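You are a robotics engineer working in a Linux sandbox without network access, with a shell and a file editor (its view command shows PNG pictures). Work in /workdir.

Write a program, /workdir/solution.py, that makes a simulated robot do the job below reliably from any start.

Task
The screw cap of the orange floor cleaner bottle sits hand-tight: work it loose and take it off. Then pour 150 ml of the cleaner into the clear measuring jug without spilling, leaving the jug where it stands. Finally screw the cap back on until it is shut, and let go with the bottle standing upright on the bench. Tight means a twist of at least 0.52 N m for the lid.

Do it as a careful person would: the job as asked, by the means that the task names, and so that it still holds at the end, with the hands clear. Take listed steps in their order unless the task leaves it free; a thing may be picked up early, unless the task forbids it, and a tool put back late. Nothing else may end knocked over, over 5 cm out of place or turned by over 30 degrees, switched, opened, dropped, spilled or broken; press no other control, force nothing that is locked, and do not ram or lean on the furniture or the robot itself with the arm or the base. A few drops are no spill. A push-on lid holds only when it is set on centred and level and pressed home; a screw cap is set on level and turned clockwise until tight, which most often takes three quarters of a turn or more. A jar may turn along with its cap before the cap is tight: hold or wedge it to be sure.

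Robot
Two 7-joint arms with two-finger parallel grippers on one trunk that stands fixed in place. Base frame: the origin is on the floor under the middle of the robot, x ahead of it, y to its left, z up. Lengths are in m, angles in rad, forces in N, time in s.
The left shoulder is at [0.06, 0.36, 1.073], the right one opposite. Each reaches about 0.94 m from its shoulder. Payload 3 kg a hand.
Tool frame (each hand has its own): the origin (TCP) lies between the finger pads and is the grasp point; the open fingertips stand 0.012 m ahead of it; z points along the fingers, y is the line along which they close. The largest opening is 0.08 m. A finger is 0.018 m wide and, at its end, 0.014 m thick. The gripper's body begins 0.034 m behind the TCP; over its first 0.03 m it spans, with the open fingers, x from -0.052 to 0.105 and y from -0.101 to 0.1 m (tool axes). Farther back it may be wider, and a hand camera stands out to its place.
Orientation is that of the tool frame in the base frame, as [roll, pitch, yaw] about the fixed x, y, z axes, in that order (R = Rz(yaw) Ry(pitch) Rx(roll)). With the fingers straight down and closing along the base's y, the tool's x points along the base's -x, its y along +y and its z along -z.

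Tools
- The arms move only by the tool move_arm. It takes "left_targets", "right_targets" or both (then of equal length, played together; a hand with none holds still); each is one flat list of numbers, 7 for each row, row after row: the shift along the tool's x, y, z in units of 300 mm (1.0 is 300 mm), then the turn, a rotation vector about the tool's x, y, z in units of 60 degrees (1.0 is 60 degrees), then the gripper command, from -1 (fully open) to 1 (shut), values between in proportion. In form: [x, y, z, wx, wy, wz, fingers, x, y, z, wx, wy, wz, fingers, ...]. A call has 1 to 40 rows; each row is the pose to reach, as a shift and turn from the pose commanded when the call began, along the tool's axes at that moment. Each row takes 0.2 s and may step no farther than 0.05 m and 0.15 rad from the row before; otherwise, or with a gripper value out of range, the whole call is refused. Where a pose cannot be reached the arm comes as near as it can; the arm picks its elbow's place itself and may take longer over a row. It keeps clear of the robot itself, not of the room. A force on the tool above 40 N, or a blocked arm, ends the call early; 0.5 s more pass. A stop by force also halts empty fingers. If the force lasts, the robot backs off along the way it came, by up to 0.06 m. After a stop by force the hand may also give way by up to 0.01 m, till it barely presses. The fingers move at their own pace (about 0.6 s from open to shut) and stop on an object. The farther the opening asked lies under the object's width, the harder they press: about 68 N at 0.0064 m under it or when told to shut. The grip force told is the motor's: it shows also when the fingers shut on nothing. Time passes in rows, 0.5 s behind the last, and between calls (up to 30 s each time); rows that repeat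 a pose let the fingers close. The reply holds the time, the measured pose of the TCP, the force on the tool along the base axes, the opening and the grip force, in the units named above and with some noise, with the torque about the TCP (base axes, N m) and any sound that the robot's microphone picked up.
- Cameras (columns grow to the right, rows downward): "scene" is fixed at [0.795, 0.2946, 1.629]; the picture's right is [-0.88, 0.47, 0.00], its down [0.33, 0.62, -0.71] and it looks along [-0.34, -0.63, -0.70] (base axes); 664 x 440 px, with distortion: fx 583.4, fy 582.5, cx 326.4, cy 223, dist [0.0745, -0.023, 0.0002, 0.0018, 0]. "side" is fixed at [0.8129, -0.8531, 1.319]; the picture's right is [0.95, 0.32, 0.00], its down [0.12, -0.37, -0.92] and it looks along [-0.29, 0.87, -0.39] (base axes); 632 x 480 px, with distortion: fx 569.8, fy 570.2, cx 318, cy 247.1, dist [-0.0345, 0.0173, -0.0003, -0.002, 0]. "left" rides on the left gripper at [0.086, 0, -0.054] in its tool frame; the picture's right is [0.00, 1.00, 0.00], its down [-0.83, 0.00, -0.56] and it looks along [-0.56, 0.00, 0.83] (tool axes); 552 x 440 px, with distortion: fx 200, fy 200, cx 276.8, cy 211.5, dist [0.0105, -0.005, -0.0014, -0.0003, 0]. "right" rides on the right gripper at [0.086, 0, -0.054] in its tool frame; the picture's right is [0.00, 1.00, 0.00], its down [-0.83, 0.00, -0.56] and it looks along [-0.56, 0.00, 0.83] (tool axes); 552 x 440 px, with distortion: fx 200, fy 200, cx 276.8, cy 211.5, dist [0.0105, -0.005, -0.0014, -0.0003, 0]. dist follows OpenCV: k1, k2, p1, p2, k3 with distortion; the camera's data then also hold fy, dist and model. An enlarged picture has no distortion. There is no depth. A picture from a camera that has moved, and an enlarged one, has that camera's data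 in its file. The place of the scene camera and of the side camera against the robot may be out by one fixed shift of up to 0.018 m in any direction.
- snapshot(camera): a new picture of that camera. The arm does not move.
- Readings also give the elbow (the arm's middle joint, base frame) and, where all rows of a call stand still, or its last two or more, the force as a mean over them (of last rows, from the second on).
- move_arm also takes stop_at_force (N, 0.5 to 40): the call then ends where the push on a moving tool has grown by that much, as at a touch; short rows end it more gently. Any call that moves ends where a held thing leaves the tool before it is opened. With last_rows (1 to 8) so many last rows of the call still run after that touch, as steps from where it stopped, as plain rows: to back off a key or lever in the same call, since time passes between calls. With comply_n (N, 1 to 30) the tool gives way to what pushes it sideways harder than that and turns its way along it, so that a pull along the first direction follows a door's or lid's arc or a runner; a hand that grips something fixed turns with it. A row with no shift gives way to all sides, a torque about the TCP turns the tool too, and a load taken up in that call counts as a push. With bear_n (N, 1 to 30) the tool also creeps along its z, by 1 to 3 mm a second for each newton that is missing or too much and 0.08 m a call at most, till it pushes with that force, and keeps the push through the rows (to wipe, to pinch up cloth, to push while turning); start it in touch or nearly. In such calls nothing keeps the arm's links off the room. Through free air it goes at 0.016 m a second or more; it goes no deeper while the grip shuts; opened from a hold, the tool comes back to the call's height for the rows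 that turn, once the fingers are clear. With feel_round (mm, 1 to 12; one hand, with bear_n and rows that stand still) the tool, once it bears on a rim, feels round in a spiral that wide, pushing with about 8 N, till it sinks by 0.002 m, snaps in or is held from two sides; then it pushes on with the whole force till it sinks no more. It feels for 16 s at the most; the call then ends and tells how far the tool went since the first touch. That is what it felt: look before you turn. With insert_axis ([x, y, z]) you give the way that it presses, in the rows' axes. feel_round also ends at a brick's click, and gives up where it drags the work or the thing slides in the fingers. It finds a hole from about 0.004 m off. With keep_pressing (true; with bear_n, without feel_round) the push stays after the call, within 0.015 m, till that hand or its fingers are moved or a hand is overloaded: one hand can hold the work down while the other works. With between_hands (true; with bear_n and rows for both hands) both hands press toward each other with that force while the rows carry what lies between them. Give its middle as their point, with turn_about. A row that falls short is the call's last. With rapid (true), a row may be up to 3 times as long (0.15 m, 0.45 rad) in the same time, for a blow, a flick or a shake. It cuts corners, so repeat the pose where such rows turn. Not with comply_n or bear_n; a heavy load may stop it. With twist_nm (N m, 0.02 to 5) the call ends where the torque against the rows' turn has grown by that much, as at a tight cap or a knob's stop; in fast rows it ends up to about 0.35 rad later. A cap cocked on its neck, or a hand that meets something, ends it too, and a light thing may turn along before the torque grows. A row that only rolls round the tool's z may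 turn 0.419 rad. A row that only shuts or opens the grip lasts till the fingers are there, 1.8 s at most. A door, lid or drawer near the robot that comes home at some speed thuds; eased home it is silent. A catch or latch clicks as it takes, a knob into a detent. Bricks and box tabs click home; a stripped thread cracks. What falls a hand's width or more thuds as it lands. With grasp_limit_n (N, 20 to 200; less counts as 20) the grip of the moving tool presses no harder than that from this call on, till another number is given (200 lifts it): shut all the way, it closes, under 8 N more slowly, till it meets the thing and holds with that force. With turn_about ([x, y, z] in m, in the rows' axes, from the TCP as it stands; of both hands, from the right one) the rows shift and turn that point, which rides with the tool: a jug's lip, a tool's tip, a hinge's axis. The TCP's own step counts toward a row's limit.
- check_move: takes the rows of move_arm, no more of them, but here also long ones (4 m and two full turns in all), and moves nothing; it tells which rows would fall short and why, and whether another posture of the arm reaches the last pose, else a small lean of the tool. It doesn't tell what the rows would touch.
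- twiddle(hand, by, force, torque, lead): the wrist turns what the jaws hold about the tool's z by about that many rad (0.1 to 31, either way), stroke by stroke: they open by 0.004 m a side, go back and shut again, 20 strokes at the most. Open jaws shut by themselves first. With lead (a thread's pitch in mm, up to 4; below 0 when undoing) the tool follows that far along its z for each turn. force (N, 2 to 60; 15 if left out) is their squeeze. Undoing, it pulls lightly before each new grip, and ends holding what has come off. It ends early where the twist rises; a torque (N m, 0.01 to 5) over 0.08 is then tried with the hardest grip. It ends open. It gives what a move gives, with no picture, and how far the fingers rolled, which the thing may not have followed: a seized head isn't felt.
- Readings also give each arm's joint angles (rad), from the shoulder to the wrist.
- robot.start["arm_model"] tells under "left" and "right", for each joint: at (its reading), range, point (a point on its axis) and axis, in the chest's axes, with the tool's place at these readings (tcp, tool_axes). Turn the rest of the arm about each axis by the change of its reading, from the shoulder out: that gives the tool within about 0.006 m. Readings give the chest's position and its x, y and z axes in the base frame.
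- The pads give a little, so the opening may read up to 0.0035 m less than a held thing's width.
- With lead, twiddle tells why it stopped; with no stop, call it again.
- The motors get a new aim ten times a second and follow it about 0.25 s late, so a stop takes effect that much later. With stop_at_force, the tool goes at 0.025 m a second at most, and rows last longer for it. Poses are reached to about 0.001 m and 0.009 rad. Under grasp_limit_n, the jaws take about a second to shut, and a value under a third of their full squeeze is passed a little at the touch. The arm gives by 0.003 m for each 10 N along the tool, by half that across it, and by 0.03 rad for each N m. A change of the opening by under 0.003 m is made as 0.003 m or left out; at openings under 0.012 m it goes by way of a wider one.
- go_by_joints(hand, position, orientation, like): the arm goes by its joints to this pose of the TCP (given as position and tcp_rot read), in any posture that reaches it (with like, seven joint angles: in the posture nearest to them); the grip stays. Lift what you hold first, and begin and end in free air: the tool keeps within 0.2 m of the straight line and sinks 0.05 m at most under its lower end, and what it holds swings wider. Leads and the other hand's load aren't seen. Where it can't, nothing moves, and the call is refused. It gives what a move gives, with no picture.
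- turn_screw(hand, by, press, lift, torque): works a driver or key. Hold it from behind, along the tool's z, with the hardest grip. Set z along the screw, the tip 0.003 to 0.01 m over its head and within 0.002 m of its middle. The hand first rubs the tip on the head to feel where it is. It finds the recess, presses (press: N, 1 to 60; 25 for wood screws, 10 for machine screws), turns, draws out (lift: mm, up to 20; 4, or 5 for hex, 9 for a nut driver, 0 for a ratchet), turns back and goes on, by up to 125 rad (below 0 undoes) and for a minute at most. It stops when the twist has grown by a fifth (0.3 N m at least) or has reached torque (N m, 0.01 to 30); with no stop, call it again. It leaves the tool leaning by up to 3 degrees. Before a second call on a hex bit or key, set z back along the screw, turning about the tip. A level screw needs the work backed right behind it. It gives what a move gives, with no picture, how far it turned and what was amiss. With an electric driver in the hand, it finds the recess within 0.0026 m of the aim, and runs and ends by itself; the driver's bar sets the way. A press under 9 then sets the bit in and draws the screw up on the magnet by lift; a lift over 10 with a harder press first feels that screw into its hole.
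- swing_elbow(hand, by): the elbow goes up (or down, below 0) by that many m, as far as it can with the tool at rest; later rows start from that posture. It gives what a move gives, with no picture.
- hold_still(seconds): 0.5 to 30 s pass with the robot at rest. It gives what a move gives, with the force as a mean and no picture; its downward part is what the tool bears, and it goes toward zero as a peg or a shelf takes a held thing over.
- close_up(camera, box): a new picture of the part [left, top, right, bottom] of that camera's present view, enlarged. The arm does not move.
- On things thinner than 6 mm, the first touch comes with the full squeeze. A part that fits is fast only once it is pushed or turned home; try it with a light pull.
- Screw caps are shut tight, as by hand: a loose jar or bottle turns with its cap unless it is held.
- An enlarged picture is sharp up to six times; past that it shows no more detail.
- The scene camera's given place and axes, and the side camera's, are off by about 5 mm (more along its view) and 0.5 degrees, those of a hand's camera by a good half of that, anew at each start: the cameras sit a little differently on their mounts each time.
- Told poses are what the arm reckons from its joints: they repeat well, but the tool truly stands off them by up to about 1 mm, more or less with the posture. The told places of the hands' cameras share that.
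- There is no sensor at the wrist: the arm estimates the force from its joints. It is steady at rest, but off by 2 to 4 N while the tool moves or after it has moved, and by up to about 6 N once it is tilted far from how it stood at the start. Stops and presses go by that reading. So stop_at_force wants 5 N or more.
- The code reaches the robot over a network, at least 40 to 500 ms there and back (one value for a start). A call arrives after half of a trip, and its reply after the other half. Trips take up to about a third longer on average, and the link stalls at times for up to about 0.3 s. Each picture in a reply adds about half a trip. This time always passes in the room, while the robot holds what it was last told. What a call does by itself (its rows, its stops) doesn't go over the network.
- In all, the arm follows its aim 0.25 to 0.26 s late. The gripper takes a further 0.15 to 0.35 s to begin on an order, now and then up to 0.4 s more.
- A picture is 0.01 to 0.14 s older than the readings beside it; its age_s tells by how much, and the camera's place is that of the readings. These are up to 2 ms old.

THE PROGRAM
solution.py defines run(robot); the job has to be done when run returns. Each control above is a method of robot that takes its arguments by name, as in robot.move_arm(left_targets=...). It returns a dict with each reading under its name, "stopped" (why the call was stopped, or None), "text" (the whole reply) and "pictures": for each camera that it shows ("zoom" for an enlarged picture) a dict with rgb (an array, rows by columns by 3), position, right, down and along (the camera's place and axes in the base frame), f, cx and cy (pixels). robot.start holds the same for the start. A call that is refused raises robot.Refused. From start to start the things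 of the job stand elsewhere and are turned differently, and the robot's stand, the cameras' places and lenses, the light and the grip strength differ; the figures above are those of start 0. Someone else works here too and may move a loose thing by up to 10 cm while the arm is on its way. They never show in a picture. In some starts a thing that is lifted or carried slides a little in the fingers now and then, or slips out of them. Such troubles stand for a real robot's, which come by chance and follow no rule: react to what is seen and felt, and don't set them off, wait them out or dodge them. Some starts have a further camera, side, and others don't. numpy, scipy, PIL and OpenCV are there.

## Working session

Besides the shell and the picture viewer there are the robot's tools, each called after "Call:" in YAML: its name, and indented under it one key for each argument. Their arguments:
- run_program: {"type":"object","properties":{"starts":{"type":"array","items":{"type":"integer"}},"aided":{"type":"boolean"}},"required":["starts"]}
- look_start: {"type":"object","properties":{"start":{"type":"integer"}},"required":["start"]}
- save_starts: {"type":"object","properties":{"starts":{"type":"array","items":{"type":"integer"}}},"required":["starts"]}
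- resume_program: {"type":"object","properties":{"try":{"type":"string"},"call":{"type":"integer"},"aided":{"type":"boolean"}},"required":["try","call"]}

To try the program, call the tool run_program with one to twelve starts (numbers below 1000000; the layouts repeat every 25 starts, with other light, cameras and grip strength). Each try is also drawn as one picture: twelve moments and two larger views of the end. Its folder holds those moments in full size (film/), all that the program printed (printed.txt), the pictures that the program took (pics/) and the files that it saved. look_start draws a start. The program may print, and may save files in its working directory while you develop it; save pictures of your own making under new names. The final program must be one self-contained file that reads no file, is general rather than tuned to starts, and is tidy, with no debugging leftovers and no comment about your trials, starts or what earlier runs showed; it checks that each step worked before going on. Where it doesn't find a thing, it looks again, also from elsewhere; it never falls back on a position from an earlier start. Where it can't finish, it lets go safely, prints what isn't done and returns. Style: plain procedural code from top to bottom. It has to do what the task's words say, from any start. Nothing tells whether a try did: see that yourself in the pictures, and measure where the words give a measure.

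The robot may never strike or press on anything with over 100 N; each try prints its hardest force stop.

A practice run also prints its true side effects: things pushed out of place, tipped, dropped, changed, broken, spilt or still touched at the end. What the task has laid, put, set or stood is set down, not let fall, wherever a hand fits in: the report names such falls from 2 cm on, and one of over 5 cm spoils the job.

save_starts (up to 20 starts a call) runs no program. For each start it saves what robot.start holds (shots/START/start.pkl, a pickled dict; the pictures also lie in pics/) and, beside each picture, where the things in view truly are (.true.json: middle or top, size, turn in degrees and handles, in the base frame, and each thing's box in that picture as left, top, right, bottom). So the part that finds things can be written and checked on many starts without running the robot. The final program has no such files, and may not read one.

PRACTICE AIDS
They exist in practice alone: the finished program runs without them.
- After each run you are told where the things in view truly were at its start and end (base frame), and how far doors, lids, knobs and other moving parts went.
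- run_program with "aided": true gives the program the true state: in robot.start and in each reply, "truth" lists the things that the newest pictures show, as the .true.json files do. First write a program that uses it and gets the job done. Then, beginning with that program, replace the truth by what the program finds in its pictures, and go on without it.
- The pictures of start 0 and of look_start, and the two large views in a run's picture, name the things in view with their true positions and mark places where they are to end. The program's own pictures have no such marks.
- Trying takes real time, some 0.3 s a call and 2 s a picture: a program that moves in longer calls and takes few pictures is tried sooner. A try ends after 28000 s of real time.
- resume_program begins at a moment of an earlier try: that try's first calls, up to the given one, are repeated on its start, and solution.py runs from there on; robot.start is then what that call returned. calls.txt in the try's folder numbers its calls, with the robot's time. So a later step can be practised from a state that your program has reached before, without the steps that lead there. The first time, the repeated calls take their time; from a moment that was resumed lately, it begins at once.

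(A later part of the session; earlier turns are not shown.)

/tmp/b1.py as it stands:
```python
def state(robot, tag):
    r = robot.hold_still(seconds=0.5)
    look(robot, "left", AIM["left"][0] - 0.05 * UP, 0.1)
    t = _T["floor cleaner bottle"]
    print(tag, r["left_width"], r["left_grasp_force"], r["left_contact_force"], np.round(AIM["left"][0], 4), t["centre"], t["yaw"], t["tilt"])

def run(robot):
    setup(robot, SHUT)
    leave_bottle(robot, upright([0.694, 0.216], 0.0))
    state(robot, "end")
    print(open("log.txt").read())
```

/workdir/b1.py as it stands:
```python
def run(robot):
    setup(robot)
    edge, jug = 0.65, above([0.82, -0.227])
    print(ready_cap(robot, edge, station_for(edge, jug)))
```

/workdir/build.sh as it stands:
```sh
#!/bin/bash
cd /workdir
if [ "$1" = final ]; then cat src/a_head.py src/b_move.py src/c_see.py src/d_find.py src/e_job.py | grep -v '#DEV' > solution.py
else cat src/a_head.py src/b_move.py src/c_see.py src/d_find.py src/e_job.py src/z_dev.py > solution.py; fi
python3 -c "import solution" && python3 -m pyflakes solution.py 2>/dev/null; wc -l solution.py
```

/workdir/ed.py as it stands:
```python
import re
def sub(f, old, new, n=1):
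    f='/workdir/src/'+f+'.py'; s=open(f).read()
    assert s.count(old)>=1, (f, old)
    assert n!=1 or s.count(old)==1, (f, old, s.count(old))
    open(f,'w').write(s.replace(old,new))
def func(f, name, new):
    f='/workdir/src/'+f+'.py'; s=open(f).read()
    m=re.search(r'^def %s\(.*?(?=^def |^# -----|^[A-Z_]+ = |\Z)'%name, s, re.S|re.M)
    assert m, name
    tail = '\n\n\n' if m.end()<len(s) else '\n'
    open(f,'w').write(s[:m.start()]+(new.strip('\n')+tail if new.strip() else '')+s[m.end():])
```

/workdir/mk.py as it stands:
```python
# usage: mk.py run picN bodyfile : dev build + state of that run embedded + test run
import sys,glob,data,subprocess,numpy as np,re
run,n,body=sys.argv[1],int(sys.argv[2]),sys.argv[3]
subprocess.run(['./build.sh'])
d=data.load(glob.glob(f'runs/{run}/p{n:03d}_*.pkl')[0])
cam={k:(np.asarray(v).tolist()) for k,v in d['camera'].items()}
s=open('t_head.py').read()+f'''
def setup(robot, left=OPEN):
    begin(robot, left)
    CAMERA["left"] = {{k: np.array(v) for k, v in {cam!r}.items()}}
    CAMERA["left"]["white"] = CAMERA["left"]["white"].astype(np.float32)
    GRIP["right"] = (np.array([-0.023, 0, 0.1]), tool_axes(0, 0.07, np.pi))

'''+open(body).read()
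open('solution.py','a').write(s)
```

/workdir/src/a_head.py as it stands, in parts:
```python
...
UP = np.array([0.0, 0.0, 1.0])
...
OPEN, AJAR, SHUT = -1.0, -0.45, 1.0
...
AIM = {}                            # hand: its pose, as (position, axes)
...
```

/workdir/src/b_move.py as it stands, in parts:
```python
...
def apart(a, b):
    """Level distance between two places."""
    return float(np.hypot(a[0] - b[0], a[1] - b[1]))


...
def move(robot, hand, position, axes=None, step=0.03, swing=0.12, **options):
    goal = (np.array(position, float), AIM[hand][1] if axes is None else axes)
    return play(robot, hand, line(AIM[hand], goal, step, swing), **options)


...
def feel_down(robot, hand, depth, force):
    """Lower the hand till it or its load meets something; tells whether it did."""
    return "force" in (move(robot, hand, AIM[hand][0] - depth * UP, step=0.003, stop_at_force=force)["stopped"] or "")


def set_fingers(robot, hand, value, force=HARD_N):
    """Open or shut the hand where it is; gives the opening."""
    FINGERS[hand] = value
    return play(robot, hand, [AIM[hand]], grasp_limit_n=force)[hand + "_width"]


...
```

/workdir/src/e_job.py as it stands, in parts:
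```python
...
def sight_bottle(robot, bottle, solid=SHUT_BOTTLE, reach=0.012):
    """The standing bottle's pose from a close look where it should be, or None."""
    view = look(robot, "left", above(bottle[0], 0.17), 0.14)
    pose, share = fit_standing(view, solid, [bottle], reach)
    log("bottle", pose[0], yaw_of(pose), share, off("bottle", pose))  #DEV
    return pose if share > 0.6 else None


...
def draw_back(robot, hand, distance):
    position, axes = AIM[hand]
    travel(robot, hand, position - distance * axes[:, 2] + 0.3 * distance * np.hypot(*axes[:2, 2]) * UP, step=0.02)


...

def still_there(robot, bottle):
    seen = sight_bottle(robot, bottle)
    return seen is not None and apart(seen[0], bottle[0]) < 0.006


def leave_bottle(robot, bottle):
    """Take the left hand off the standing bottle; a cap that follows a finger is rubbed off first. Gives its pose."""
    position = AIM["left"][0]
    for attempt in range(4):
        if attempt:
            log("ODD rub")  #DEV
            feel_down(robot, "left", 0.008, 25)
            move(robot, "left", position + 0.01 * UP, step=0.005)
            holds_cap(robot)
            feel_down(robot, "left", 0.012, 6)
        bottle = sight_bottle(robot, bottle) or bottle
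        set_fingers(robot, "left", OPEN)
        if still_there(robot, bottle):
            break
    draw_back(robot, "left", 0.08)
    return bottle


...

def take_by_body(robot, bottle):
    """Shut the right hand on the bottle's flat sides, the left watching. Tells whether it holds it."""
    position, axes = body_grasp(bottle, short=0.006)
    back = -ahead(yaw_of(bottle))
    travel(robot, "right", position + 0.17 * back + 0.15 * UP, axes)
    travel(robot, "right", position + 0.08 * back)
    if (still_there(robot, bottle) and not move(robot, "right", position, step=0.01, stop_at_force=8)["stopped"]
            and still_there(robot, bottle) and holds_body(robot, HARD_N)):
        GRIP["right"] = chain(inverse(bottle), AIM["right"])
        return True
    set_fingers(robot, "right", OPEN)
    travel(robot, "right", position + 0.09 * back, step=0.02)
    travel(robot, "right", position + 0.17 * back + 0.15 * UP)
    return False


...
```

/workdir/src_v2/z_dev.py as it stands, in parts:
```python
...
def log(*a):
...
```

Call:
resume_program:
  try: "032_start15"
  call: 25
  aided: true

```text
start 15: the program ran to its end; ended at 61 s after 27 calls; force stops 0; side effects: none; picture: runs/037_start15/film.png
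truly, at the start (base frame, m): floor cleaner bottle middle [0.675, 0.082, 0.884], turned -74.0 degrees; measuring jug middle [0.706, -0.097, 0.832], turned -110.0 degrees; lid middle [0.675, 0.082, 0.999], turned -74.0 degrees
truly, at the end (base frame, m): floor cleaner bottle middle [0.687, 0.227, 0.884], turned -3.0 degrees; measuring jug middle [0.706, -0.097, 0.832], turned -110.0 degrees; lid middle [0.687, 0.227, 0.999], turned -3.0 degrees; returned shampoo flip lid middle [0.915, 0.435, 0.945], turned to -0.0 degrees (shut 0.0, open 150.0); hand scanner middle [0.99, 0.19, 0.844], turned 90.0 degrees; returned shampoo bottle middle [0.915, 0.435, 0.85], turned -90.0 degrees
truly, parts that move: returned shampoo flip lid turns from 0 (shut) to 150 (open) degrees: -0 at the start, -0 to -0 on the way, -0 at the end; print key slides from 0 (shut) to 2 (open) mm: -0 at the start, -0 to -0 on the way, -0 at the end
-2.7] Tz=0.12 w=0.0796 q=[0.2, 0.4, 0.0, 1.8, -0.0, 1.0, 1.1] 
L t=36 p=[0.6927, 0.2164, 1.0047] F=[-1.4, -0.6, 0.1] Tz=-0.11 w=0.0391 q=[0.2, 0.4, 0.0, 1.8, -0.0, 1.0, 1.1] 
L t=37 p=[0.6927, 0.2166, 1.0046] F=[-1.9, -0.4, 0.8] Tz=0.00 w=0.0391 q=[0.2, 0.4, 0.0, 1.8, -0.0, 1.0, 1.1] stopped in row 4 (left hand): the force on the tool changed by as much as was asked; the commanded pose now li
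# 3 bottle [0.6872, 0.2209, 0.76] -0.02 0.463 OFF [-3.8, -2.1, -1.0] yaw 2 tilt 0.0/3
L t=40 p=[0.6932, 0.2162, 1.0046] F=[-1.7, -0.1, -1.4] Tz=0.02 w=0.0800 q=[0.2, 0.4, 0.0, 1.7, -0.0, 1.0, 1.1] 
# 4 bottle [0.681, 0.2277, 0.76] -0.0353 0.9272 OFF [-4.0, -0.3, 0.0] yaw 1 tilt 0.0/0
# 4 ODD rub
L t=41 p=[0.6927, 0.2161, 0.9966] F=[-1.3, 0.8, -0.4] Tz=0.03 w=0.0800 q=[0.2, 0.4, 0.0, 1.8, -0.0, 1.0, 1.1] 
L t=43 p=[0.6945, 0.2166, 1.0124] F=[-2.5, -0.2, -1.2] Tz=-0.04 w=0.0800 q=[0.2, 0.4, 0.0, 1.7, -0.0, 1.1, 1.1] 
L t=46 p=[0.6946, 0.2165, 1.0128] F=[-2.5, 0.3, 0.1] Tz=-0.04 w=0.0387 q=[0.2, 0.4, 0.0, 1.7, -0.0, 1.0, 1.1] 
L t=47 p=[0.6942, 0.2168, 1.0127] F=[-2.5, 0.3, -0.1] Tz=0.01 w=0.0385 q=[0.2, 0.4, 0.0, 1.7, -0.0, 1.0, 1.1] stopped in row 4 (left hand): the force on the tool changed by as much as was asked; the commanded pose now li
# 5 bottle [0.6874, 0.2208, 0.76] -0.0364 0.4368 OFF [-3.6, -2.2, -2.0] yaw 1 tilt 0.0/3
L t=49 p=[0.6944, 0.2165, 1.0127] F=[-1.3, -0.2, 0.5] Tz=0.04 w=0.0796 q=[0.2, 0.4, 0.0, 1.7, -0.0, 1.0, 1.1] 
# 6 bottle [0.6816, 0.2276, 0.76] -0.044 0.9565 OFF [-4.4, -0.4, 0.0] yaw 0 tilt 0.0/0
# 6 ODD rub
L t=51 p=[0.6943, 0.2165, 1.0038] F=[-1.5, -0.7, 0.8] Tz=0.03 w=0.0796 q=[0.2, 0.4, 0.0, 1.7, -0.0, 1.0, 1.1] 
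L t=52 p=[0.6945, 0.2161, 1.0132] F=[-1.0, 0.1, -0.4] Tz=0.03 w=0.0796 q=[0.2, 0.4, 0.0, 1.7, -0.0, 1.0, 1.1] 
L t=55 p=[0.6944, 0.216, 1.0133] F=[-1.4, 0.2, -0.6] Tz=-0.02 w=0.0385 q=[0.2, 0.4, 0.0, 1.7, -0.0, 1.0, 1.1] 
L t=56 p=[0.6942, 0.2162, 1.0132] F=[-1.7, -0.1, 0.3] Tz=-0.01 w=0.0385 q=[0.2, 0.4, 0.0, 1.7, -0.0, 1.0, 1.1] stopped in row 4 (left hand): the force on the tool changed by as much as was asked; the commanded pose now li
# 7 bottle [0.6877, 0.221, 0.76] -0.0359 0.4316 OFF [-3.3, -2.0, -2.0] yaw 1 tilt 0.0/3
L t=58 p=[0.6945, 0.2156, 1.0131] F=[-1.1, -0.3, 0.2] Tz=0.00 w=0.0800 q=[0.2, 0.4, 0.0, 1.7, -0.0, 1.0, 1.1] 
# 8 bottle [0.6823, 0.227, 0.76] -0.0425 0.9568 OFF [-4.7, 0.0, 0.0] yaw 1 tilt 0.0/0
L t=60 p=[0.6942, 0.2157, 1.0936] F=[-2.1, -1.2, 0.2] Tz=0.02 w=0.0800 q=[0.2, 0.3, 0.0, 1.6, -0.0, 1.2, 1.1]
```

```bash
cd /workdir; cat > /tmp/e.py <<'EOF'
from ed import *
func('e_job', 'still_there', '')
func('e_job', 'leave_bottle', '''
def leave_bottle(robot, bottle):
    """Take the left hand off the standing bottle; a cap that follows a finger is rubbed off first. Gives its pose."""
    position, axes = AIM["left"]
    set_fingers(robot, "left", OPEN)
    for _ in range(5):
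        seen = sight_bottle(robot, bottle, reach=0.02)
        if seen is not None and abs((seen[0] - position) @ axes[:, 1]) < 0.018:
            break
        log("ODD rub")  #DEV
        feel_down(robot, "left", AIM["left"][0][2] - position[2] + 0.008, 25)
        move(robot, "left", position + 0.01 * UP, step=0.005)
    draw_back(robot, "left", 0.08)
    return seen or bottle
''')
sub('e_job', '''def take_by_body(robot, bottle):''', '''def still_there(robot, bottle):
    seen = sight_bottle(robot, bottle)
    return seen is not None and apart(seen[0], bottle[0]) < 0.006


def take_by_body(robot, bottle):''')
EOF
python /tmp/e.py; python mk.py 032_start15 8 /tmp/b1.py
```

```text
1238 solution.py
```

Call:
resume_program:
  try: "032_start15"
  call: 25
  aided: true

```text
start 15: the program ran to its end; ended at 50 s after 19 calls; force stops 0; side effects: none; picture: runs/038_start15/film.png
truly, at the start (base frame, m): floor cleaner bottle middle [0.675, 0.082, 0.884], turned -74.0 degrees; measuring jug middle [0.706, -0.097, 0.832], turned -110.0 degrees; lid middle [0.675, 0.082, 0.999], turned -74.0 degrees
truly, at the end (base frame, m): floor cleaner bottle middle [0.676, 0.236, 0.884], turned -3.0 degrees; measuring jug middle [0.706, -0.097, 0.832], turned -110.0 degrees; lid middle [0.676, 0.236, 0.999], turned -3.0 degrees; returned shampoo flip lid middle [0.915, 0.435, 0.945], turned to -0.0 degrees (shut 0.0, open 150.0); hand scanner middle [0.99, 0.19, 0.844], turned 90.0 degrees; returned shampoo bottle middle [0.915, 0.435, 0.85], turned -90.0 degrees
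truly, parts that move: returned shampoo flip lid turns from 0 (shut) to 150 (open) degrees: -0 at the start, -0 to -0 on the way, -0 at the end; print key slides from 0 (shut) to 2 (open) mm: -0 at the start, -0 to -0 on the way, -0 at the end
end 0.0796 0.1 [0.6, -1.6, 0.0] [0.6939 0.2158 1.0929] [0.676, 0.236, 0.884] -3.0 0
L t=28 p=[0.6942, 0.2159, 1.0027] F=[0.0, -0.4, -1.7] Tz=0.09 w=0.0379 q=[0.2, 0.4, 0.0, 1.7, -0.0, 1.0, 1.1] stopped in row 8 (left hand): the force on the tool changed by as much as was asked; the commanded pose now li
R t=28 p=[0.55, -0.35, 1.1199] F=[2.5, 0.4, 2.0] Tz=-0.14 w=0.0800 q=[0.3, -0.3, 0.1, 2.6, -1.8, 1.2, -0.8] stopped in row 8 (left hand): the force on the tool changed by as much as was asked; the commanded pose now li
L t=30 p=[0.6938, 0.2156, 1.003] F=[-0.8, -1.0, 0.1] Tz=0.09 w=0.0796 q=[0.2, 0.4, 0.0, 1.7, -0.0, 1.0, 1.1] 
# 1 bottle [0.6868, 0.2338, 0.76] -0.2673 0.3456 OFF [-2.2, 8.8, -2.0] yaw -12 tilt 0.0/5
# 1 ODD rub
L t=32 p=[0.6947, 0.2154, 1.0026] F=[0.4, 0.7, 13.4] Tz=-0.01 w=0.0796 q=[0.2, 0.4, 0.0, 1.7, -0.0, 1.0, 1.1] 
L t=33 p=[0.6927, 0.2157, 1.0031] F=[-0.8, -1.0, -1.9] Tz=0.02 w=0.0796 q=[0.2, 0.4, 0.0, 1.8, -0.0, 1.0, 1.1] 
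# 2 bottle [0.6788, 0.235, 0.76] -0.5029 0.4622 OFF [-3.2, 4.0, -1.0] yaw -26 tilt 0.0/1
# 2 ODD rub
L t=35 p=[0.6943, 0.2159, 1.0027] F=[0.3, -1.3, 10.8] Tz=0.01 w=0.0796 q=[0.2, 0.4, 0.0, 1.7, -0.0, 1.0, 1.1] 
L t=36 p=[0.6931, 0.2165, 1.0042] F=[-1.7, -0.8, -1.8] Tz=0.07 w=0.0796 q=[0.2, 0.4, 0.0, 1.8, -0.0, 1.0, 1.1] 
# 3 bottle [0.6767, 0.2318, 0.76] -0.0542 0.8039 OFF [-4.3, -0.2, -1.0] yaw -0 tilt 0.0/1
# 3 ODD rub
L t=38 p=[0.6943, 0.2159, 1.0026] F=[-1.6, 0.0, 9.3] Tz=0.04 w=0.0796 q=[0.2, 0.4, 0.0, 1.7, -0.0, 1.0, 1.1] 
L t=39 p=[0.6922, 0.2161, 1.0053] F=[-2.1, -0.5, -4.7] Tz=-0.03 w=0.0796 q=[0.2, 0.4, 0.0, 1.8, -0.0, 1.0, 1.1] 
# 4 bottle [0.6762, 0.232, 0.76] -0.0567 0.8655 OFF [-3.8, 0.0, -2.0] yaw -0 tilt 0.0/0
# 4 ODD rub
L t=41 p=[0.6927, 0.2164, 0.9963] F=[-0.9, -0.6, 0.4] Tz=-0.02 w=0.0796 q=[0.2, 0.4, 0.0, 1.8, -0.0, 1.0, 1.1] 
L t=42 p=[0.6939, 0.2155, 1.0129] F=[-2.2, 0.2, -0.8] Tz=-0.02 w=0.0796 q=[0.2, 0.4, 0.0, 1.7, -0.0, 1.0, 1.1] 
# 5 bottle [0.6771, 0.2318, 0.76] -0.0342 0.9376 OFF [-3.9, -0.2, 0.0] yaw 1 tilt 0.0/1
# 5 ODD rub
L t=45 p=[0.6943, 0.2158, 0.9946] F=[-2.0, -0.6, 0.8] Tz=0.06 w=0.0796 q=[0.2, 0.4, 0.0, 1.8, -0.0, 1.0, 1.1] 
L t=47 p=[0.6938, 0.2161, 1.0127] F=[-1.3, 0.1, 0.1] Tz=0.02 w=0.0796 q=[0.2, 0.4, 0.0, 1.7, -0.0, 1.0, 1.1] 
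L t=49 p=[0.6939, 0.2158, 1.0929] F=[0.5, -1.1, 0.2] Tz=-0.07 w=0.0796 q=[0.2, 0.3, 0.0, 1.6, -0.0, 1.2, 1.1]
```

```bash
cd /workdir; ./build.sh; cat sm.py; for r in runs/03[12]_* runs/030_* runs/029_*; do echo $r $(grep -m1 " bottle \[" $r/log.txt | cut -c1-50) $(grep -m1 " jug \[" $r/log.txt | cut -c1-40); done 2>/dev/null | sort -t_ -k2 -V
```

```text
1238 solution.py
import sys,re,glob,numpy as np
for r in sys.argv[1:]:
    L=open(r+'/log.txt').read().splitlines(); out=[]; on=None
    for l in L:
        w=l.split()
        o=re.search(r'OFF (\[[^]]*\])',l); o=o.group(1).replace(' ','') if o else ''
        if l[0]=='#':
            k=w[2]
            if k=='edge': out.append('edge '+w[3])
            if k=='pour' and on is None and float(w[4])>.5: on=w[3]; out.append('onset '+on)
            if k=='POURED': out.append('%.0fml'%float(w[3]))
            if k in('ONRIM','TROUBLE','ODD'): out.append(' '.join(w[1:]))
            if k=='inhand': out.append('inhand'+o)
            if k=='neck': out.append('neck'+o)
            if k=='onneck': out.append('z%.1f/%.2f'%(float(w[5][:-1])*1000-988,float(w[6])))
            if k=='bottle' and float(w[7])<.7: out.append('%s:bottle%.2f%s'%(w[1],float(w[7]),o))
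            if k=='jug' and float(w[6])<.5: out.append('%s:jug%.2f%s'%(w[1],float(w[6]),o))
            if k=="cap" and float(w[6])<.9 and float(w[-2])<.85: out.append('%s:cap%.2f%s'%(w[1],float(w[6]),o))
            if k=='grip' and float(w[9])<.65: out.append('%s:grip%.2f%s'%(w[1],float(w[9]),o))
        else:
            if 'left the tool' in l: out.append('%s-LOST@%s'%(l[0],re.search(r'p=(\[[^]]*\])',l).group(1).replace(' ','')))
            elif 'heard' in l: out.append(l[0]+'-heard:'+l.split("'heard':")[1])
            m=re.search(r"rolled': ([-\d.]+)",l)
            if m: out.append('roll%.1f'%float(m.group(1)))
            if re.search('blocked|overload|40 N|exceed',l): out.append('STOP '+l[-110:])
    print(r.split('/')[-1],' '.join(out))
runs/031_start1 # 5 bottle [0.7841, 0.2097, 0.76] 0.1089 0.832 OFF # 3 jug [0.664, -0.263, 0.76] 0.6676 OFF
runs/029_start5
runs/030_start5
runs/031_start5 # 5 bottle [0.7232, -0.0321, 0.76] -1.2092 0.8565 # 3 jug [0.82, -0.228, 0.76] 0.7914 OFF
runs/031_start8 # 5 bottle [0.6534, 0.3163, 0.76] 1.027 0.8682 OFF # 3 jug [0.647, -0.224, 0.76] 0.649 OFF
runs/031_start10 # 5 bottle [0.692, 0.1024, 0.76] 1.3181 0.9744 OFF # 3 jug [0.773, -0.292, 0.76] 0.7439 OFF
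runs/031_start12 # 5 bottle [0.7306, 0.3919, 0.76] 0.3717 0.7986 OF # 3 jug [0.789, -0.2, 0.76] 0.5346 OFF [
runs/031_start13 # 5 bottle [0.7724, 0.104, 0.76] 0.2301 0.9315 OFF # 3 jug [0.683, -0.182, 0.76] 0.5801 OFF
runs/032_start14 # 5 bottle [0.6469, 0.074, 0.76] 1.3428 0.9832 OFF # 3 jug [0.753, -0.322, 0.76] 0.6625 OFF
runs/032_start15 # 5 bottle [0.6719, 0.0841, 0.76] -1.2996 0.91 OFF # 3 jug [0.714, -0.084, 0.76] 0.5939 OFF
runs/032_start16 # 5 bottle [0.7754, 0.0311, 0.76] -0.3492 0.8548 O # 3 jug [0.834, -0.181, 0.76] 0.7617 OFF
runs/031_start17 # 5 bottle [0.7897, 0.3381, 0.76] -0.3311 0.9674 O # 3 jug [0.746, 0.057, 0.76] 0.7448 OFF
runs/032_start19 # 5 bottle [0.7447, -0.0958, 0.76] -0.9607 0.8416 # 3 jug [0.706, -0.311, 0.76] 0.7287 OFF
runs/032_start20 # 5 bottle [0.7808, 0.3086, 0.76] 0.8187 0.8825 OF # 3 jug [0.773, -0.016, 0.76] 0.7902 OFF
runs/031_start21 # 5 bottle [0.77, 0.1186, 0.76] -0.5128 0.8376 OFF # 3 jug [0.687, -0.482, 0.76] 0.6244 OFF
runs/032_start22 # 5 bottle [0.8091, 0.4301, 0.76] -1.0591 0.8751 O # 3 jug [0.812, -0.231, 0.76] 0.7343 OFF
runs/032_start23 # 5 bottle [0.822, 0.1393, 0.76] 0.7903 0.8754 OFF # 3 jug [0.721, -0.297, 0.76] 0.6715 OFF
runs/032_start24 # 5 bottle [0.6656, 0.1226, 0.76] -0.0807 0.9458 O # 3 jug [0.819, -0.277, 0.76] 0.7063 OFF
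```

Call:
run_program:
  starts: [15,17,19,23,16,2,3,4]
  aided: true

```text
start 15: the program ran to its end; ended at 426 s after 290 calls; force stops 0; side effects: none; picture: runs/039_start15/film.png
truly, at the start (base frame, m): floor cleaner bottle middle [0.675, 0.082, 0.884], turned -74.0 degrees; measuring jug middle [0.706, -0.097, 0.832], turned -110.0 degrees; lid middle [0.675, 0.082, 0.999], turned -74.0 degrees
truly, at the end (base frame, m): floor cleaner bottle middle [0.695, 0.216, 0.884], turned -1.0 degrees; measuring jug middle [0.706, -0.097, 0.832], turned -110.0 degrees; lid middle [0.695, 0.216, 0.999], turned -95.0 degrees; returned shampoo flip lid middle [0.915, 0.435, 0.945], turned to -0.0 degrees (shut 0.0, open 150.0); returned shampoo bottle middle [0.915, 0.435, 0.85], turned -90.0 degrees; hand scanner middle [0.99, 0.19, 0.844], turned 90.0 degrees
truly, parts that move: returned shampoo flip lid turns from 0 (shut) to 150 (open) degrees: -0 at the start, -0 to -0 on the way, -0 at the end; print key slides from 0 (shut) to 2 (open) mm: -0 at the start, -0 to -0 on the way, -0 at the end; printer lid turns from 0 (shut) to 105 (open) degrees: -0 at the start, -0 to -0 on the way, -0 at the end; scanner trigger slides from 0 (shut) to 5 (open) mm: -0 at the start, -0 to -0 on the way, -0 at the end; blue shampoo flip lid turns from 0 (shut) to 150 (open) degrees: -0 at the start, -0 to -0 on the way, -0 at the end; printer power key slides from 0 (shut) to 2 (open) mm: -0 at the start, -0 to -0 on the way, -0 at the end
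The jug holds 148 ml.
Done.

start 17: the program ran to its end; ended at 453 s after 292 calls; force stops 0; side effects: none; picture: runs/039_start17/film.png
truly, at the start (base frame, m): floor cleaner bottle middle [0.788, 0.337, 0.884], turned -18.0 degrees; measuring jug middle [0.739, 0.068, 0.832], turned 115.0 degrees
truly, at the end (base frame, m): floor cleaner bottle middle [0.69, 0.231, 0.884], turned 0.0 degrees; measuring jug middle [0.739, 0.068, 0.832], turned 115.0 degrees; lid middle [0.69, 0.231, 0.999], turned -92.0 degrees; returned shampoo flip lid middle [0.915, 0.435, 0.945], turned to -0.0 degrees (shut 0.0, open 150.0); returned shampoo bottle middle [0.915, 0.435, 0.85], turned -90.0 degrees; hand scanner middle [0.99, 0.19, 0.844], turned 90.0 degrees; scanner trigger middle [0.992, 0.19, 0.866], slid to -0.0 (shut 0.0, open 0.005)
truly, parts that move: returned shampoo flip lid turns from 0 (shut) to 150 (open) degrees: -0 at the start, -0 to -0 on the way, -0 at the end; scanner trigger slides from 0 (shut) to 5 (open) mm: -0 at the start, -0 to -0 on the way, -0 at the end; printer power key slides from 0 (shut) to 2 (open) mm: -0 at the start, -0 to -0 on the way, -0 at the end; printer lid turns from 0 (shut) to 105 (open) degrees: -0 at the start, -0 to -0 on the way, -0 at the end; print key slides from 0 (shut) to 2 (open) mm: -0 at the start, -0 to -0 on the way, -0 at the end; blue shampoo flip lid turns from 0 (shut) to 150 (open) degrees: -0 at the start, -0 to -0 on the way, -0 at the end
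The jug holds 148 ml.
Done.

start 19: the program ran to its end; ended at 537 s after 314 calls; force stops 0; side effects: none; picture: runs/039_start19/film.png
truly, at the start (base frame, m): floor cleaner bottle middle [0.746, -0.099, 0.884], turned -55.0 degrees; measuring jug middle [0.694, -0.323, 0.832], turned -133.0 degrees; lid middle [0.746, -0.099, 0.999], turned -55.0 degrees
truly, at the end (base frame, m): floor cleaner bottle middle [0.643, 0.1, 0.884], turned 0.0 degrees; measuring jug middle [0.694, -0.323, 0.832], turned -133.0 degrees; lid middle [0.643, 0.1, 1.0], turned -88.0 degrees; returned shampoo flip lid middle [0.865, 0.385, 0.945], turned to -0.0 degrees (shut 0.0, open 150.0); hand scanner middle [0.94, 0.14, 0.844], turned 90.0 degrees; scanner trigger middle [0.942, 0.14, 0.866], slid to -0.0 (shut 0.0, open 0.005)
truly, parts that move: returned shampoo flip lid turns from 0 (shut) to 150 (open) degrees: -0 at the start, -0 to -0 on the way, -0 at the end; blue shampoo flip lid turns from 0 (shut) to 150 (open) degrees: -0 at the start, -0 to -0 on the way, -0 at the end; scanner trigger slides from 0 (shut) to 5 (open) mm: -0 at the start, -0 to -0 on the way, -0 at the end; pink shampoo flip lid turns from 0 (shut) to 150 (open) degrees: -0 at the start, -0 to -0 on the way, -0 at the end; pink shampoo flip lid turns from 0 (shut) to 150 (open) degrees: -0 at the start, -0 to -0 on the way, -0 at the end; pink shampoo flip lid turns from 0 (shut) to 150 (open) degrees: -0 at the start, -0 to -0 on the way, -0 at the end; pink shampoo flip lid turns from 0 (shut) to 150 (open) degrees: 0 at the start, 0 to 0 on the way, 0 at the end; check scale tare button slides from 0 (shut) to 2 (open) mm: -0 at the start, -0 to -0 on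 the way, -0 at the end
The jug holds 148 ml.
Done.

start 23: the program ran to its end; ended at 516 s after 314 calls; force stops 0; side effects: none; picture: runs/039_start23/film.png
truly, at the start (base frame, m): floor cleaner bottle middle [0.828, 0.136, 0.884], turned 44.0 degrees; measuring jug middle [0.727, -0.283, 0.832], turned 59.0 degrees; lid middle [0.828, 0.136, 0.999], turned 44.0 degrees; returned shampoo flip lid middle [0.915, 0.385, 0.945], turned to -0.0 degrees (shut 0.0, open 150.0)
truly, at the end (base frame, m): floor cleaner bottle middle [0.69, 0.098, 0.884], turned 0.0 degrees; measuring jug middle [0.727, -0.283, 0.832], turned 59.0 degrees; lid middle [0.69, 0.098, 1.0], turned -85.0 degrees; hand scanner middle [0.99, 0.14, 0.844], turned 90.0 degrees; returned shampoo flip lid middle [0.915, 0.385, 0.945], turned to -0.0 degrees (shut 0.0, open 150.0); scanner trigger middle [0.992, 0.14, 0.866], slid to -0.0 (shut 0.0, open 0.005)
truly, parts that move: returned shampoo flip lid turns from 0 (shut) to 150 (open) degrees: -0 at the start, -0 to -0 on the way, -0 at the end; scanner trigger slides from 0 (shut) to 5 (open) mm: -0 at the start, -0 to -0 on the way, -0 at the end; pink shampoo flip lid turns from 0 (shut) to 150 (open) degrees: -0 at the start, -0 to -0 on the way, -0 at the end; printer lid turns from 0 (shut) to 105 (open) degrees: -0 at the start, -0 to -0 on the way, -0 at the end; blue shampoo flip lid turns from 0 (shut) to 150 (open) degrees: -0 at the start, -0 to -0 on the way, -0 at the end; print key slides from 0 (shut) to 2 (open) mm: -0 at the start, -0 to -0 on the way, -0 at the end
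The jug holds 149 ml.
Done.

start 16: the program ran to its end; ended at 434 s after 291 calls; force stops 0; side effects: none; picture: runs/039_start16/film.png
truly, at the start (base frame, m): floor cleaner bottle middle [0.775, 0.03, 0.884], turned 159.0 degrees; measuring jug middle [0.836, -0.17, 0.832], turned 87.0 degrees; lid middle [0.775, 0.03, 0.999], turned 159.0 degrees
truly, at the end (base frame, m): floor cleaner bottle middle [0.687, 0.118, 0.884], turned -179.0 degrees; measuring jug middle [0.836, -0.17, 0.832], turned 87.0 degrees; lid middle [0.687, 0.118, 1.0], turned 86.0 degrees; hand scanner middle [0.99, 0.19, 0.844], turned 90.0 degrees; scanner trigger middle [0.992, 0.19, 0.866], slid to -0.0 (shut 0.0, open 0.005)
truly, parts that move: scanner trigger slides from 0 (shut) to 5 (open) mm: -0 at the start, -0 to -0 on the way, -0 at the end; returned shampoo flip lid turns from 0 (shut) to 150 (open) degrees: -0 at the start, -0 to -0 on the way, -0 at the end; blue shampoo flip lid turns from 0 (shut) to 150 (open) degrees: -0 at the start, -0 to -0 on the way, -0 at the end; blue shampoo flip lid turns from 0 (shut) to 150 (open) degrees: -0 at the start, -0 to -0 on the way, -0 at the end; pink shampoo flip lid turns from 0 (shut) to 150 (open) degrees: -0 at the start, -0 to -0 on the way, -0 at the end; check scale tare button slides from 0 (shut) to 2 (open) mm: -0 at the start, -0 to -0 on the way, -0 at the end; blue shampoo flip lid turns from 0 (shut) to 150 (open) degrees: 0 at the start, 0 to 0 on the way, 0 at the end; print key slides from 0 (shut) to 2 (open) mm: -0 at the start, -0 to -0 on the way, -0 at the end
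The jug holds 148 ml.
Done.

start 2: the program ran to its end; ended at 445 s after 310 calls; force stops 0; side effects: none; picture: runs/039_start2/film.png
truly, at the start (base frame, m): floor cleaner bottle middle [0.891, -0.023, 0.884], turned 134.0 degrees; measuring jug middle [0.745, -0.229, 0.832], turned 166.0 degrees
truly, at the end (base frame, m): floor cleaner bottle middle [0.738, 0.1, 0.884], turned 179.0 degrees; measuring jug middle [0.745, -0.229, 0.832], turned 166.0 degrees; lid middle [0.738, 0.1, 1.0], turned 95.0 degrees; returned shampoo flip lid middle [0.965, 0.385, 0.945], turned to -0.0 degrees (shut 0.0, open 150.0); hand scanner middle [1.04, 0.14, 0.844], turned 90.0 degrees
truly, parts that move: returned shampoo flip lid turns from 0 (shut) to 150 (open) degrees: -0 at the start, -0 to -0 on the way, -0 at the end; pink shampoo flip lid turns from 0 (shut) to 150 (open) degrees: -0 at the start, -0 to -0 on the way, -0 at the end; blue shampoo flip lid turns from 0 (shut) to 150 (open) degrees: -0 at the start, -0 to -0 on the way, -0 at the end; check scale tare button slides from 0 (shut) to 2 (open) mm: -0 at the start, -0 to -0 on the way, -0 at the end; pink shampoo flip lid turns from 0 (shut) to 150 (open) degrees: -0 at the start, -0 to -0 on the way, -0 at the end; printer lid turns from 0 (shut) to 105 (open) degrees: -0 at the start, -0 to -0 on the way, -0 at the end; print key slides from 0 (shut) to 2 (open) mm: -0 at the start, -0 to -0 on the way, -0 at the end
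The jug holds 149 ml.
Done.

start 3: the program ran to its end; ended at 480 s after 292 calls; force stops 0; side effects: none; picture: runs/039_start3/film.png
truly, at the start (base frame, m): floor cleaner bottle middle [0.74, 0.146, 0.884], turned -13.0 degrees; measuring jug middle [0.78, -0.276, 0.832], turned 177.0 degrees; lid middle [0.74, 0.146, 0.999], turned -13.0 degrees
truly, at the end (base frame, m): floor cleaner bottle middle [0.685, 0.1, 0.884], turned 0.0 degrees; measuring jug middle [0.78, -0.276, 0.832], turned 177.0 degrees; lid middle [0.685, 0.1, 1.0], turned -88.0 degrees; hand scanner middle [0.99, 0.19, 0.844], turned 90.0 degrees
truly, parts that move: returned shampoo flip lid turns from 0 (shut) to 150 (open) degrees: -0 at the start, -0 to -0 on the way, -0 at the end; print key slides from 0 (shut) to 2 (open) mm: -0 at the start, -0 to -0 on the way, -0 at the end; printer power key slides from 0 (shut) to 2 (open) mm: -0 at the start, -0 to -0 on the way, -0 at the end; printer lid turns from 0 (shut) to 105 (open) degrees: -0 at the start, -0 to -0 on the way, -0 at the end; blue shampoo flip lid turns from 0 (shut) to 150 (open) degrees: -0 at the start, -0 to -0 on the way, -0 at the end; pink shampoo flip lid turns from 0 (shut) to 150 (open) degrees: -0 at the start, -0 to -0 on the way, -0 at the end; pink shampoo flip lid turns from 0 (shut) to 150 (open) degrees: -0 at the start, -0 to -0 on the way, -0 at the end; pink shampoo flip lid turns from 0 (shut) to 150 (open) degrees: 0 at the start, 0 to 0 on the way, 0 at the end
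The jug holds 150 ml.
Done.

start 4: the program ran to its end; ended at 416 s after 304 calls; force stops 0; side effects: floor cleaner/cap on the floor; floor cleaner is still touched; picture: runs/039_start4/film.png
truly, at the start (base frame, m): floor cleaner bottle middle [0.823, 0.145, 0.884], turned 25.0 degrees; measuring jug middle [0.798, -0.183, 0.832], turned -66.0 degrees; lid middle [0.823, 0.145, 0.999], turned 25.0 degrees
truly, at the end (base frame, m): floor cleaner bottle middle [0.746, -0.251, 1.101], turned -34.0 degrees; measuring jug middle [0.798, -0.183, 0.832], turned -66.0 degrees; returned shampoo flip lid middle [0.915, 0.385, 0.945], turned to -0.0 degrees (shut 0.0, open 150.0); blue shampoo flip lid middle [1.01, -0.373, 0.95], turned to -0.0 degrees (shut 0.0, open 150.0); shampoo bottle middle [1.01, -0.372, 0.855], turned 5.0 degrees; returned shampoo bottle middle [0.915, 0.385, 0.85], turned -90.0 degrees; hand scanner middle [0.99, 0.14, 0.844], turned 90.0 degrees; pink shampoo flip lid middle [1.105, -0.371, 0.945], turned to -0.0 degrees (shut 0.0, open 150.0); shampoo bottle middle [1.06, -0.2, 0.788], turned -91.0 degrees; shampoo bottle middle [1.06, -0.286, 0.788], turned -90.0 degrees
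truly, parts that move: returned shampoo flip lid turns from 0 (shut) to 150 (open) degrees: -0 at the start, -0 to -0 on the way, -0 at the end; print key slides from 0 (shut) to 2 (open) mm: -0 at the start, -0 to -0 on the way, -0 at the end; pink shampoo flip lid turns from 0 (shut) to 150 (open) degrees: -0 at the start, -0 to -0 on the way, -0 at the end; pink shampoo flip lid turns from 0 (shut) to 150 (open) degrees: -0 at the start, -0 to -0 on the way, -0 at the end; pink shampoo flip lid turns from 0 (shut) to 150 (open) degrees: 0 at the start, 0 to 0 on the way, 0 at the end; printer power key slides from 0 (shut) to 2 (open) mm: -0 at the start, -0 to -0 on the way, -0 at the end; printer lid turns from 0 (shut) to 105 (open) degrees: -0 at the start, -0 to -0 on the way, -0 at the end; scanner trigger slides from 0 (shut) to 5 (open) mm: -0 at the start, -0 to -0 on the way, -0 at the end
The jug holds 148 ml.
Stopped: the cap is not to be seen on the bench.
The hands could not be cleared: the left hand does not reach [0.69 0.21 1.16].
Not done: screw the cap back on.
```

```bash
cd /workdir; python sm.py runs/039_*; grep -n "LOST\|left the tool\|heard\|cap?" runs/039_start4/log.txt | cut -c1-260; grep -n -B14 -A12 "left the tool" runs/039_start4/log.txt | cut -c1-230 | head -60; tail -8 runs/039_start4/log.txt | cut -c1-250
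```

```text
039_start15 edge 0.608 9:bottle0.38[-3.2,8.3,-2.0] 9 ODD rub neck[-0.3,0.1,0.0] neck[-0.3,0.1,-0.0] z0.1/0.62 roll-4.5 onset 89.5 148ml neck[0.4,-0.0,0.0] inhand[0.1,-0.1,-0.5] z2.9/0.64 roll4.4 z-0.1/0.63
039_start16 edge 0.602 neck[-0.4,0.2,0.0] neck[-0.5,0.2,0.1] z0.3/0.65 roll-4.5 onset 89.5 148ml neck[0.3,0.6,0.0] inhand[-0.5,0.5,-0.1] z3.4/0.70 roll4.5 z0.2/0.65
039_start17 edge 0.606 neck[0.8,1.3,0.1] neck[0.7,1.1,0.1] z0.3/0.63 roll-4.7 onset 89.5 148ml neck[1.4,0.2,0.0] inhand[0.0,1.0,1.0] z3.3/0.66 roll4.4 z0.3/0.62
039_start19 edge 0.558 7:bottle0.69[0.7,-0.6,0.0] 8:bottle0.69[-0.3,-0.6,0.0] 9:bottle0.45[10.8,-2.8,0.0] 9 ODD rub 10:bottle0.67[1.1,-0.9,0.0] 11:bottle0.67[0.8,-0.2,0.0] neck[0.3,-0.3,-0.0] neck[0.2,-0.4,-0.0] z0.3/0.63 roll-4.4 onset 89.5 148ml neck[0.2,0.3,0.0] inhand[0.4,0.2,0.3] z3.2/0.66 roll4.7 z0.1/0.63
039_start2 edge 0.652 6:bottle0.69[-10.6,3.5,0.0] 7:bottle0.69[-9.1,3.2,0.0] 8:bottle0.65[-5.6,2.5,0.0] neck[0.3,0.3,0.0] neck[0.2,0.5,0.0] z0.3/0.62 roll-4.7 29:jug0.46[-1.0,-12.0] 37:jug0.49[-3.0,-12.0] 64:jug0.48[-0.0,-11.0] onset 89.5 149ml neck[0.1,0.3,0.0] inhand[-0.3,0.6,0.1] z3.2/0.65 roll4.7 z0.2/0.62
039_start23 edge 0.606 neck[-0.5,-0.3,0.0] neck[-0.5,-0.4,0.0] z0.3/0.64 roll-4.4 onset 91.0 149ml neck[-0.1,0.0,0.0] inhand[0.3,-0.3,-0.5] z3.2/0.67 roll4.6 z0.1/0.61
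039_start3 edge 0.6 neck[-1.0,-0.1,-0.0] neck[-0.8,0.2,-0.0] z0.3/0.63 roll-4.4 24:jug0.45[0.5,-10.1] 56:jug0.50[0.5,-8.1] onset 88.0 150ml neck[-0.7,0.5,0.0] inhand[-0.7,-0.4,0.3] z3.1/0.66 roll4.6 z0.3/0.62
039_start4 edge 0.604 neck[-0.1,-0.4,-0.0] neck[-0.1,-0.4,-0.1] z0.2/0.64 roll-4.4 onset 89.5 148ml neck[-0.3,-0.1,0.0] L-LOST@[0.7247,0.2791,1.0452] z9.1/0.21 107 TROUBLE the cap is not to be seen on the bench
181:# 85 cap? [0.734, 0.32, 0.76] 1.0
224:L t=348 p=[0.7247, 0.2791, 1.0452] F=[1.2, -0.7, -1.4] Tz=-0.25 w=0.0151 q=[-0.3, 0.4, 0.5, 1.6, -0.2, 1.2, -1.0] stopped in row 4 (left hand): the held thing left the tool; the commanded pose is now the measured one EXTRA {'heard': 'thud, thud'}
252:# 103 cap? [0.942, 0.368, 0.76] 0.2503
254:# 104 cap? [0.942, 0.324, 0.76] 0.1413
256:# 105 cap? [0.954, 0.444, 0.76] 0.124
258:# 106 cap? [0.95, 0.468, 0.76] 0.0718
260:# 107 cap? [0.922, 0.448, 0.76] 0.1984
210-L t=328 p=[0.6885, 0.3258, 1.0694] F=[0.4, -1.8, 0.2] Tz=-0.19 w=0.0798 q=[-0.4, 0.3, 0.5, 1.7, -0.1, 1.2, -1.4] 
211-L t=329 p=[0.689, 0.3262, 1.0704] F=[-0.1, -1.8, -1.0] Tz=-0.10 w=0.0798 q=[-0.4, 0.3, 0.5, 1.7, -0.1, 1.2, -1.3] 
212-L t=332 p=[0.7356, 0.3273, 0.8488] F=[-0.2, -1.8, 1.6] Tz=-0.14 w=0.0798 q=[-0.3, 0.7, 0.4, 1.7, -0.4, 0.8, -1.2] 
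213-# 94 cap [0.737, 0.3267, 0.76] 1.0 OFF [0.0, 0.7, 0.0] yaw 50 tilt 0.0/0 lying [0.7375, 0.3312, 0.76] 1.5252 0.6334 0
214-# 94 hollow 1.0498000383377075
215-L t=333 p=[0.7377, 0.3258, 0.8141] F=[1.2, -1.9, -0.5] Tz=-0.22 w=0.0798 q=[-0.3, 0.8, 0.4, 1.7, -0.4, 0.8, -1.2] 
216-# 95 cap [0.7369, 0.3266, 0.76] 1.0 OFF [-0.1, 0.6, 0.0] yaw 50 tilt 0.0/0 lying [0.7374, 0.3312, 0.76] 1.4893 0.768 0
217-# 95 hollow 1.2610000371932983
218-L t=336 p=[0.7369, 0.3267, 0.7738] F=[0.8, -0.3, 1.4] Tz=-0.30 w=0.0798 q=[-0.3, 0.9, 0.3, 1.6, -0.4, 0.7, -1.2] 
219-L t=339 p=[0.7368, 0.3268, 0.7737] F=[0.7, -0.3, 1.4] Tz=-0.30 w=0.0393 q=[-0.3, 0.9, 0.3, 1.6, -0.4, 0.7, -1.2] 
220-L t=341 p=[0.7366, 0.327, 0.8603] F=[0.2, -1.4, -1.4] Tz=-0.30 w=0.0393 q=[-0.3, 0.7, 0.4, 1.7, -0.3, 0.8, -1.3] 
221-L t=342 p=[0.7367, 0.3269, 0.8603] F=[0.1, -1.3, -1.6] Tz=-0.30 w=0.0393 q=[-0.3, 0.7, 0.4, 1.7, -0.3, 0.8, -1.2] 
222-L t=345 p=[0.7368, 0.3263, 1.0452] F=[-0.1, -0.2, -1.4] Tz=-0.27 w=0.0393 q=[-0.3, 0.5, 0.5, 1.5, -0.2, 1.2, -1.3] 
223-L t=346 p=[0.7367, 0.3266, 1.0452] F=[-0.1, -0.2, -1.4] Tz=-0.27 w=0.0393 q=[-0.3, 0.5, 0.5, 1.5, -0.2, 1.2, -1.3] 
224:L t=348 p=[0.7247, 0.2791, 1.0452] F=[1.2, -0.7, -1.4] Tz=-0.25 w=0.0151 q=[-0.3, 0.4, 0.5, 1.6, -0.2, 1.2, -1.0] stopped in row 4 (left hand): the held thing left the tool; the commanded pose is now the measured one EXTRA {'h
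225-L t=349 p=[0.7247, 0.2791, 1.0453] F=[1.3, -0.8, -1.3] Tz=-0.27 w=0.0800 q=[-0.3, 0.4, 0.4, 1.6, -0.2, 1.2, -1.0] 
226-L t=350 p=[0.7247, 0.2791, 1.0453] F=[1.3, -0.7, -1.3] Tz=-0.26 w=0.0580 q=[-0.3, 0.4, 0.4, 1.6, -0.2, 1.2, -1.0] 
227-L t=351 p=[0.7249, 0.2793, 1.0705] F=[0.9, -0.6, -2.2] Tz=-0.26 w=0.0580 q=[-0.3, 0.4, 0.5, 1.6, -0.2, 1.2, -1.1] 
228-L t=352 p=[0.7249, 0.2793, 1.0703] F=[1.0, -0.5, -2.1] Tz=-0.26 w=0.0800 q=[-0.3, 0.4, 0.5, 1.6, -0.2, 1.2, -1.1] 
229-L t=356 p=[0.725, 0.2791, 1.0705] F=[0.9, -0.4, -0.4] Tz=-0.01 w=0.0800 q=[-0.1, 0.4, 0.3, 1.5, -0.1, 1.2, -0.0] 
230-L t=360 p=[0.6881, 0.1293, 1.0689] F=[0.8, 1.3, -0.1] Tz=-0.19 w=0.0800 q=[0.2, 0.4, 0.2, 1.6, -0.1, 1.2, 1.6] 
231-L t=366 p=[0.6886, 0.1285, 1.0702] F=[-0.1, -0.9, -0.4] Tz=-0.25 w=0.0800 q=[-0.1, 0.4, 0.5, 1.6, -0.2, 1.2, -0.7] 
232-# 97 onneck [0.6907, 0.1291, 0.9971] 0.2099 OFF [-46.3, -196.9, -33.9] yaw 51 tilt 0.0/0
233-L t=367 p=[0.6881, 0.1284, 1.0998] F=[0.8, -0.7, -1.1] Tz=-0.11 w=0.0800 q=[-0.1, 0.4, 0.5, 1.5, -0.2, 1.3, -0.7] 
234-L t=370 p=[0.7096, 0.3502, 1.1199] F=[-1.2, 0.0, 0.1] Tz=-0.01 w=0.0800 q=[-0.6, 0.3, 0.5, 1.6, 0.4, 1.3, -1.7] 
235-R t=371 p=[0.6719, 0.1294, 0.86] F=[7.0, 0.2, 0.9] Tz=-0.08 w=0.0800 q=[0.6, 1.0, 0.2, 1.6, -2.3, 1.2, -0.6] 
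236-# 98 bottle [0.6877, 0.1288, 0.76] 0.0192 0.9355 OFF [-1.3, -0.2, 0.0] yaw 1 tilt 0.0/0
L t=411 p=[0.6888, 0.2077, 1.0897] F=[-0.2, -1.7, 1.0] Tz=-0.06 w=0.0800 q=[1.2, 1.5, -2.0, 1.5, 1.5, 2.0, 2.1] 
# 107 cap? [0.922, 0.448, 0.76] 0.1984
# 107 TROUBLE the cap is not to be seen on the bench
L t=413 p=[0.6891, 0.2077, 1.0906] F=[0.2, -1.5, 0.6] Tz=-0.15 w=0.0800 q=[1.2, 1.5, -2.0, 1.5, 1.5, 2.0, 2.1] 
L t=414 p=[0.6883, 0.2062, 1.1073] F=[-0.2, -0.4, 0.4] Tz=0.02 w=0.0800 q=[1.1, 1.5, -2.1, 1.5, 1.5, 2.1, 2.1] 
L t=415 p=[0.6883, 0.2059, 1.112] F=[-0.6, -0.9, -1.0] Tz=-0.22 w=0.0800 q=[1.1, 1.5, -2.1, 1.5, 1.5, 2.1, 2.1] 
L t=416 p=[0.6876, 0.2051, 1.1177] F=[0.2, 0.0, -0.8] Tz=-0.22 w=0.0800 q=[1.1, 1.5, -2.1, 1.5, 1.5, 2.1, 2.1] 
L t=416 p=[0.6882, 0.2054, 1.1215] F=[-0.1, -0.6, -1.7] Tz=-0.07 w=0.0800 q=[1.1, 1.5, -2.1, 1.5, 1.5, 2.1, 2.1] 
```

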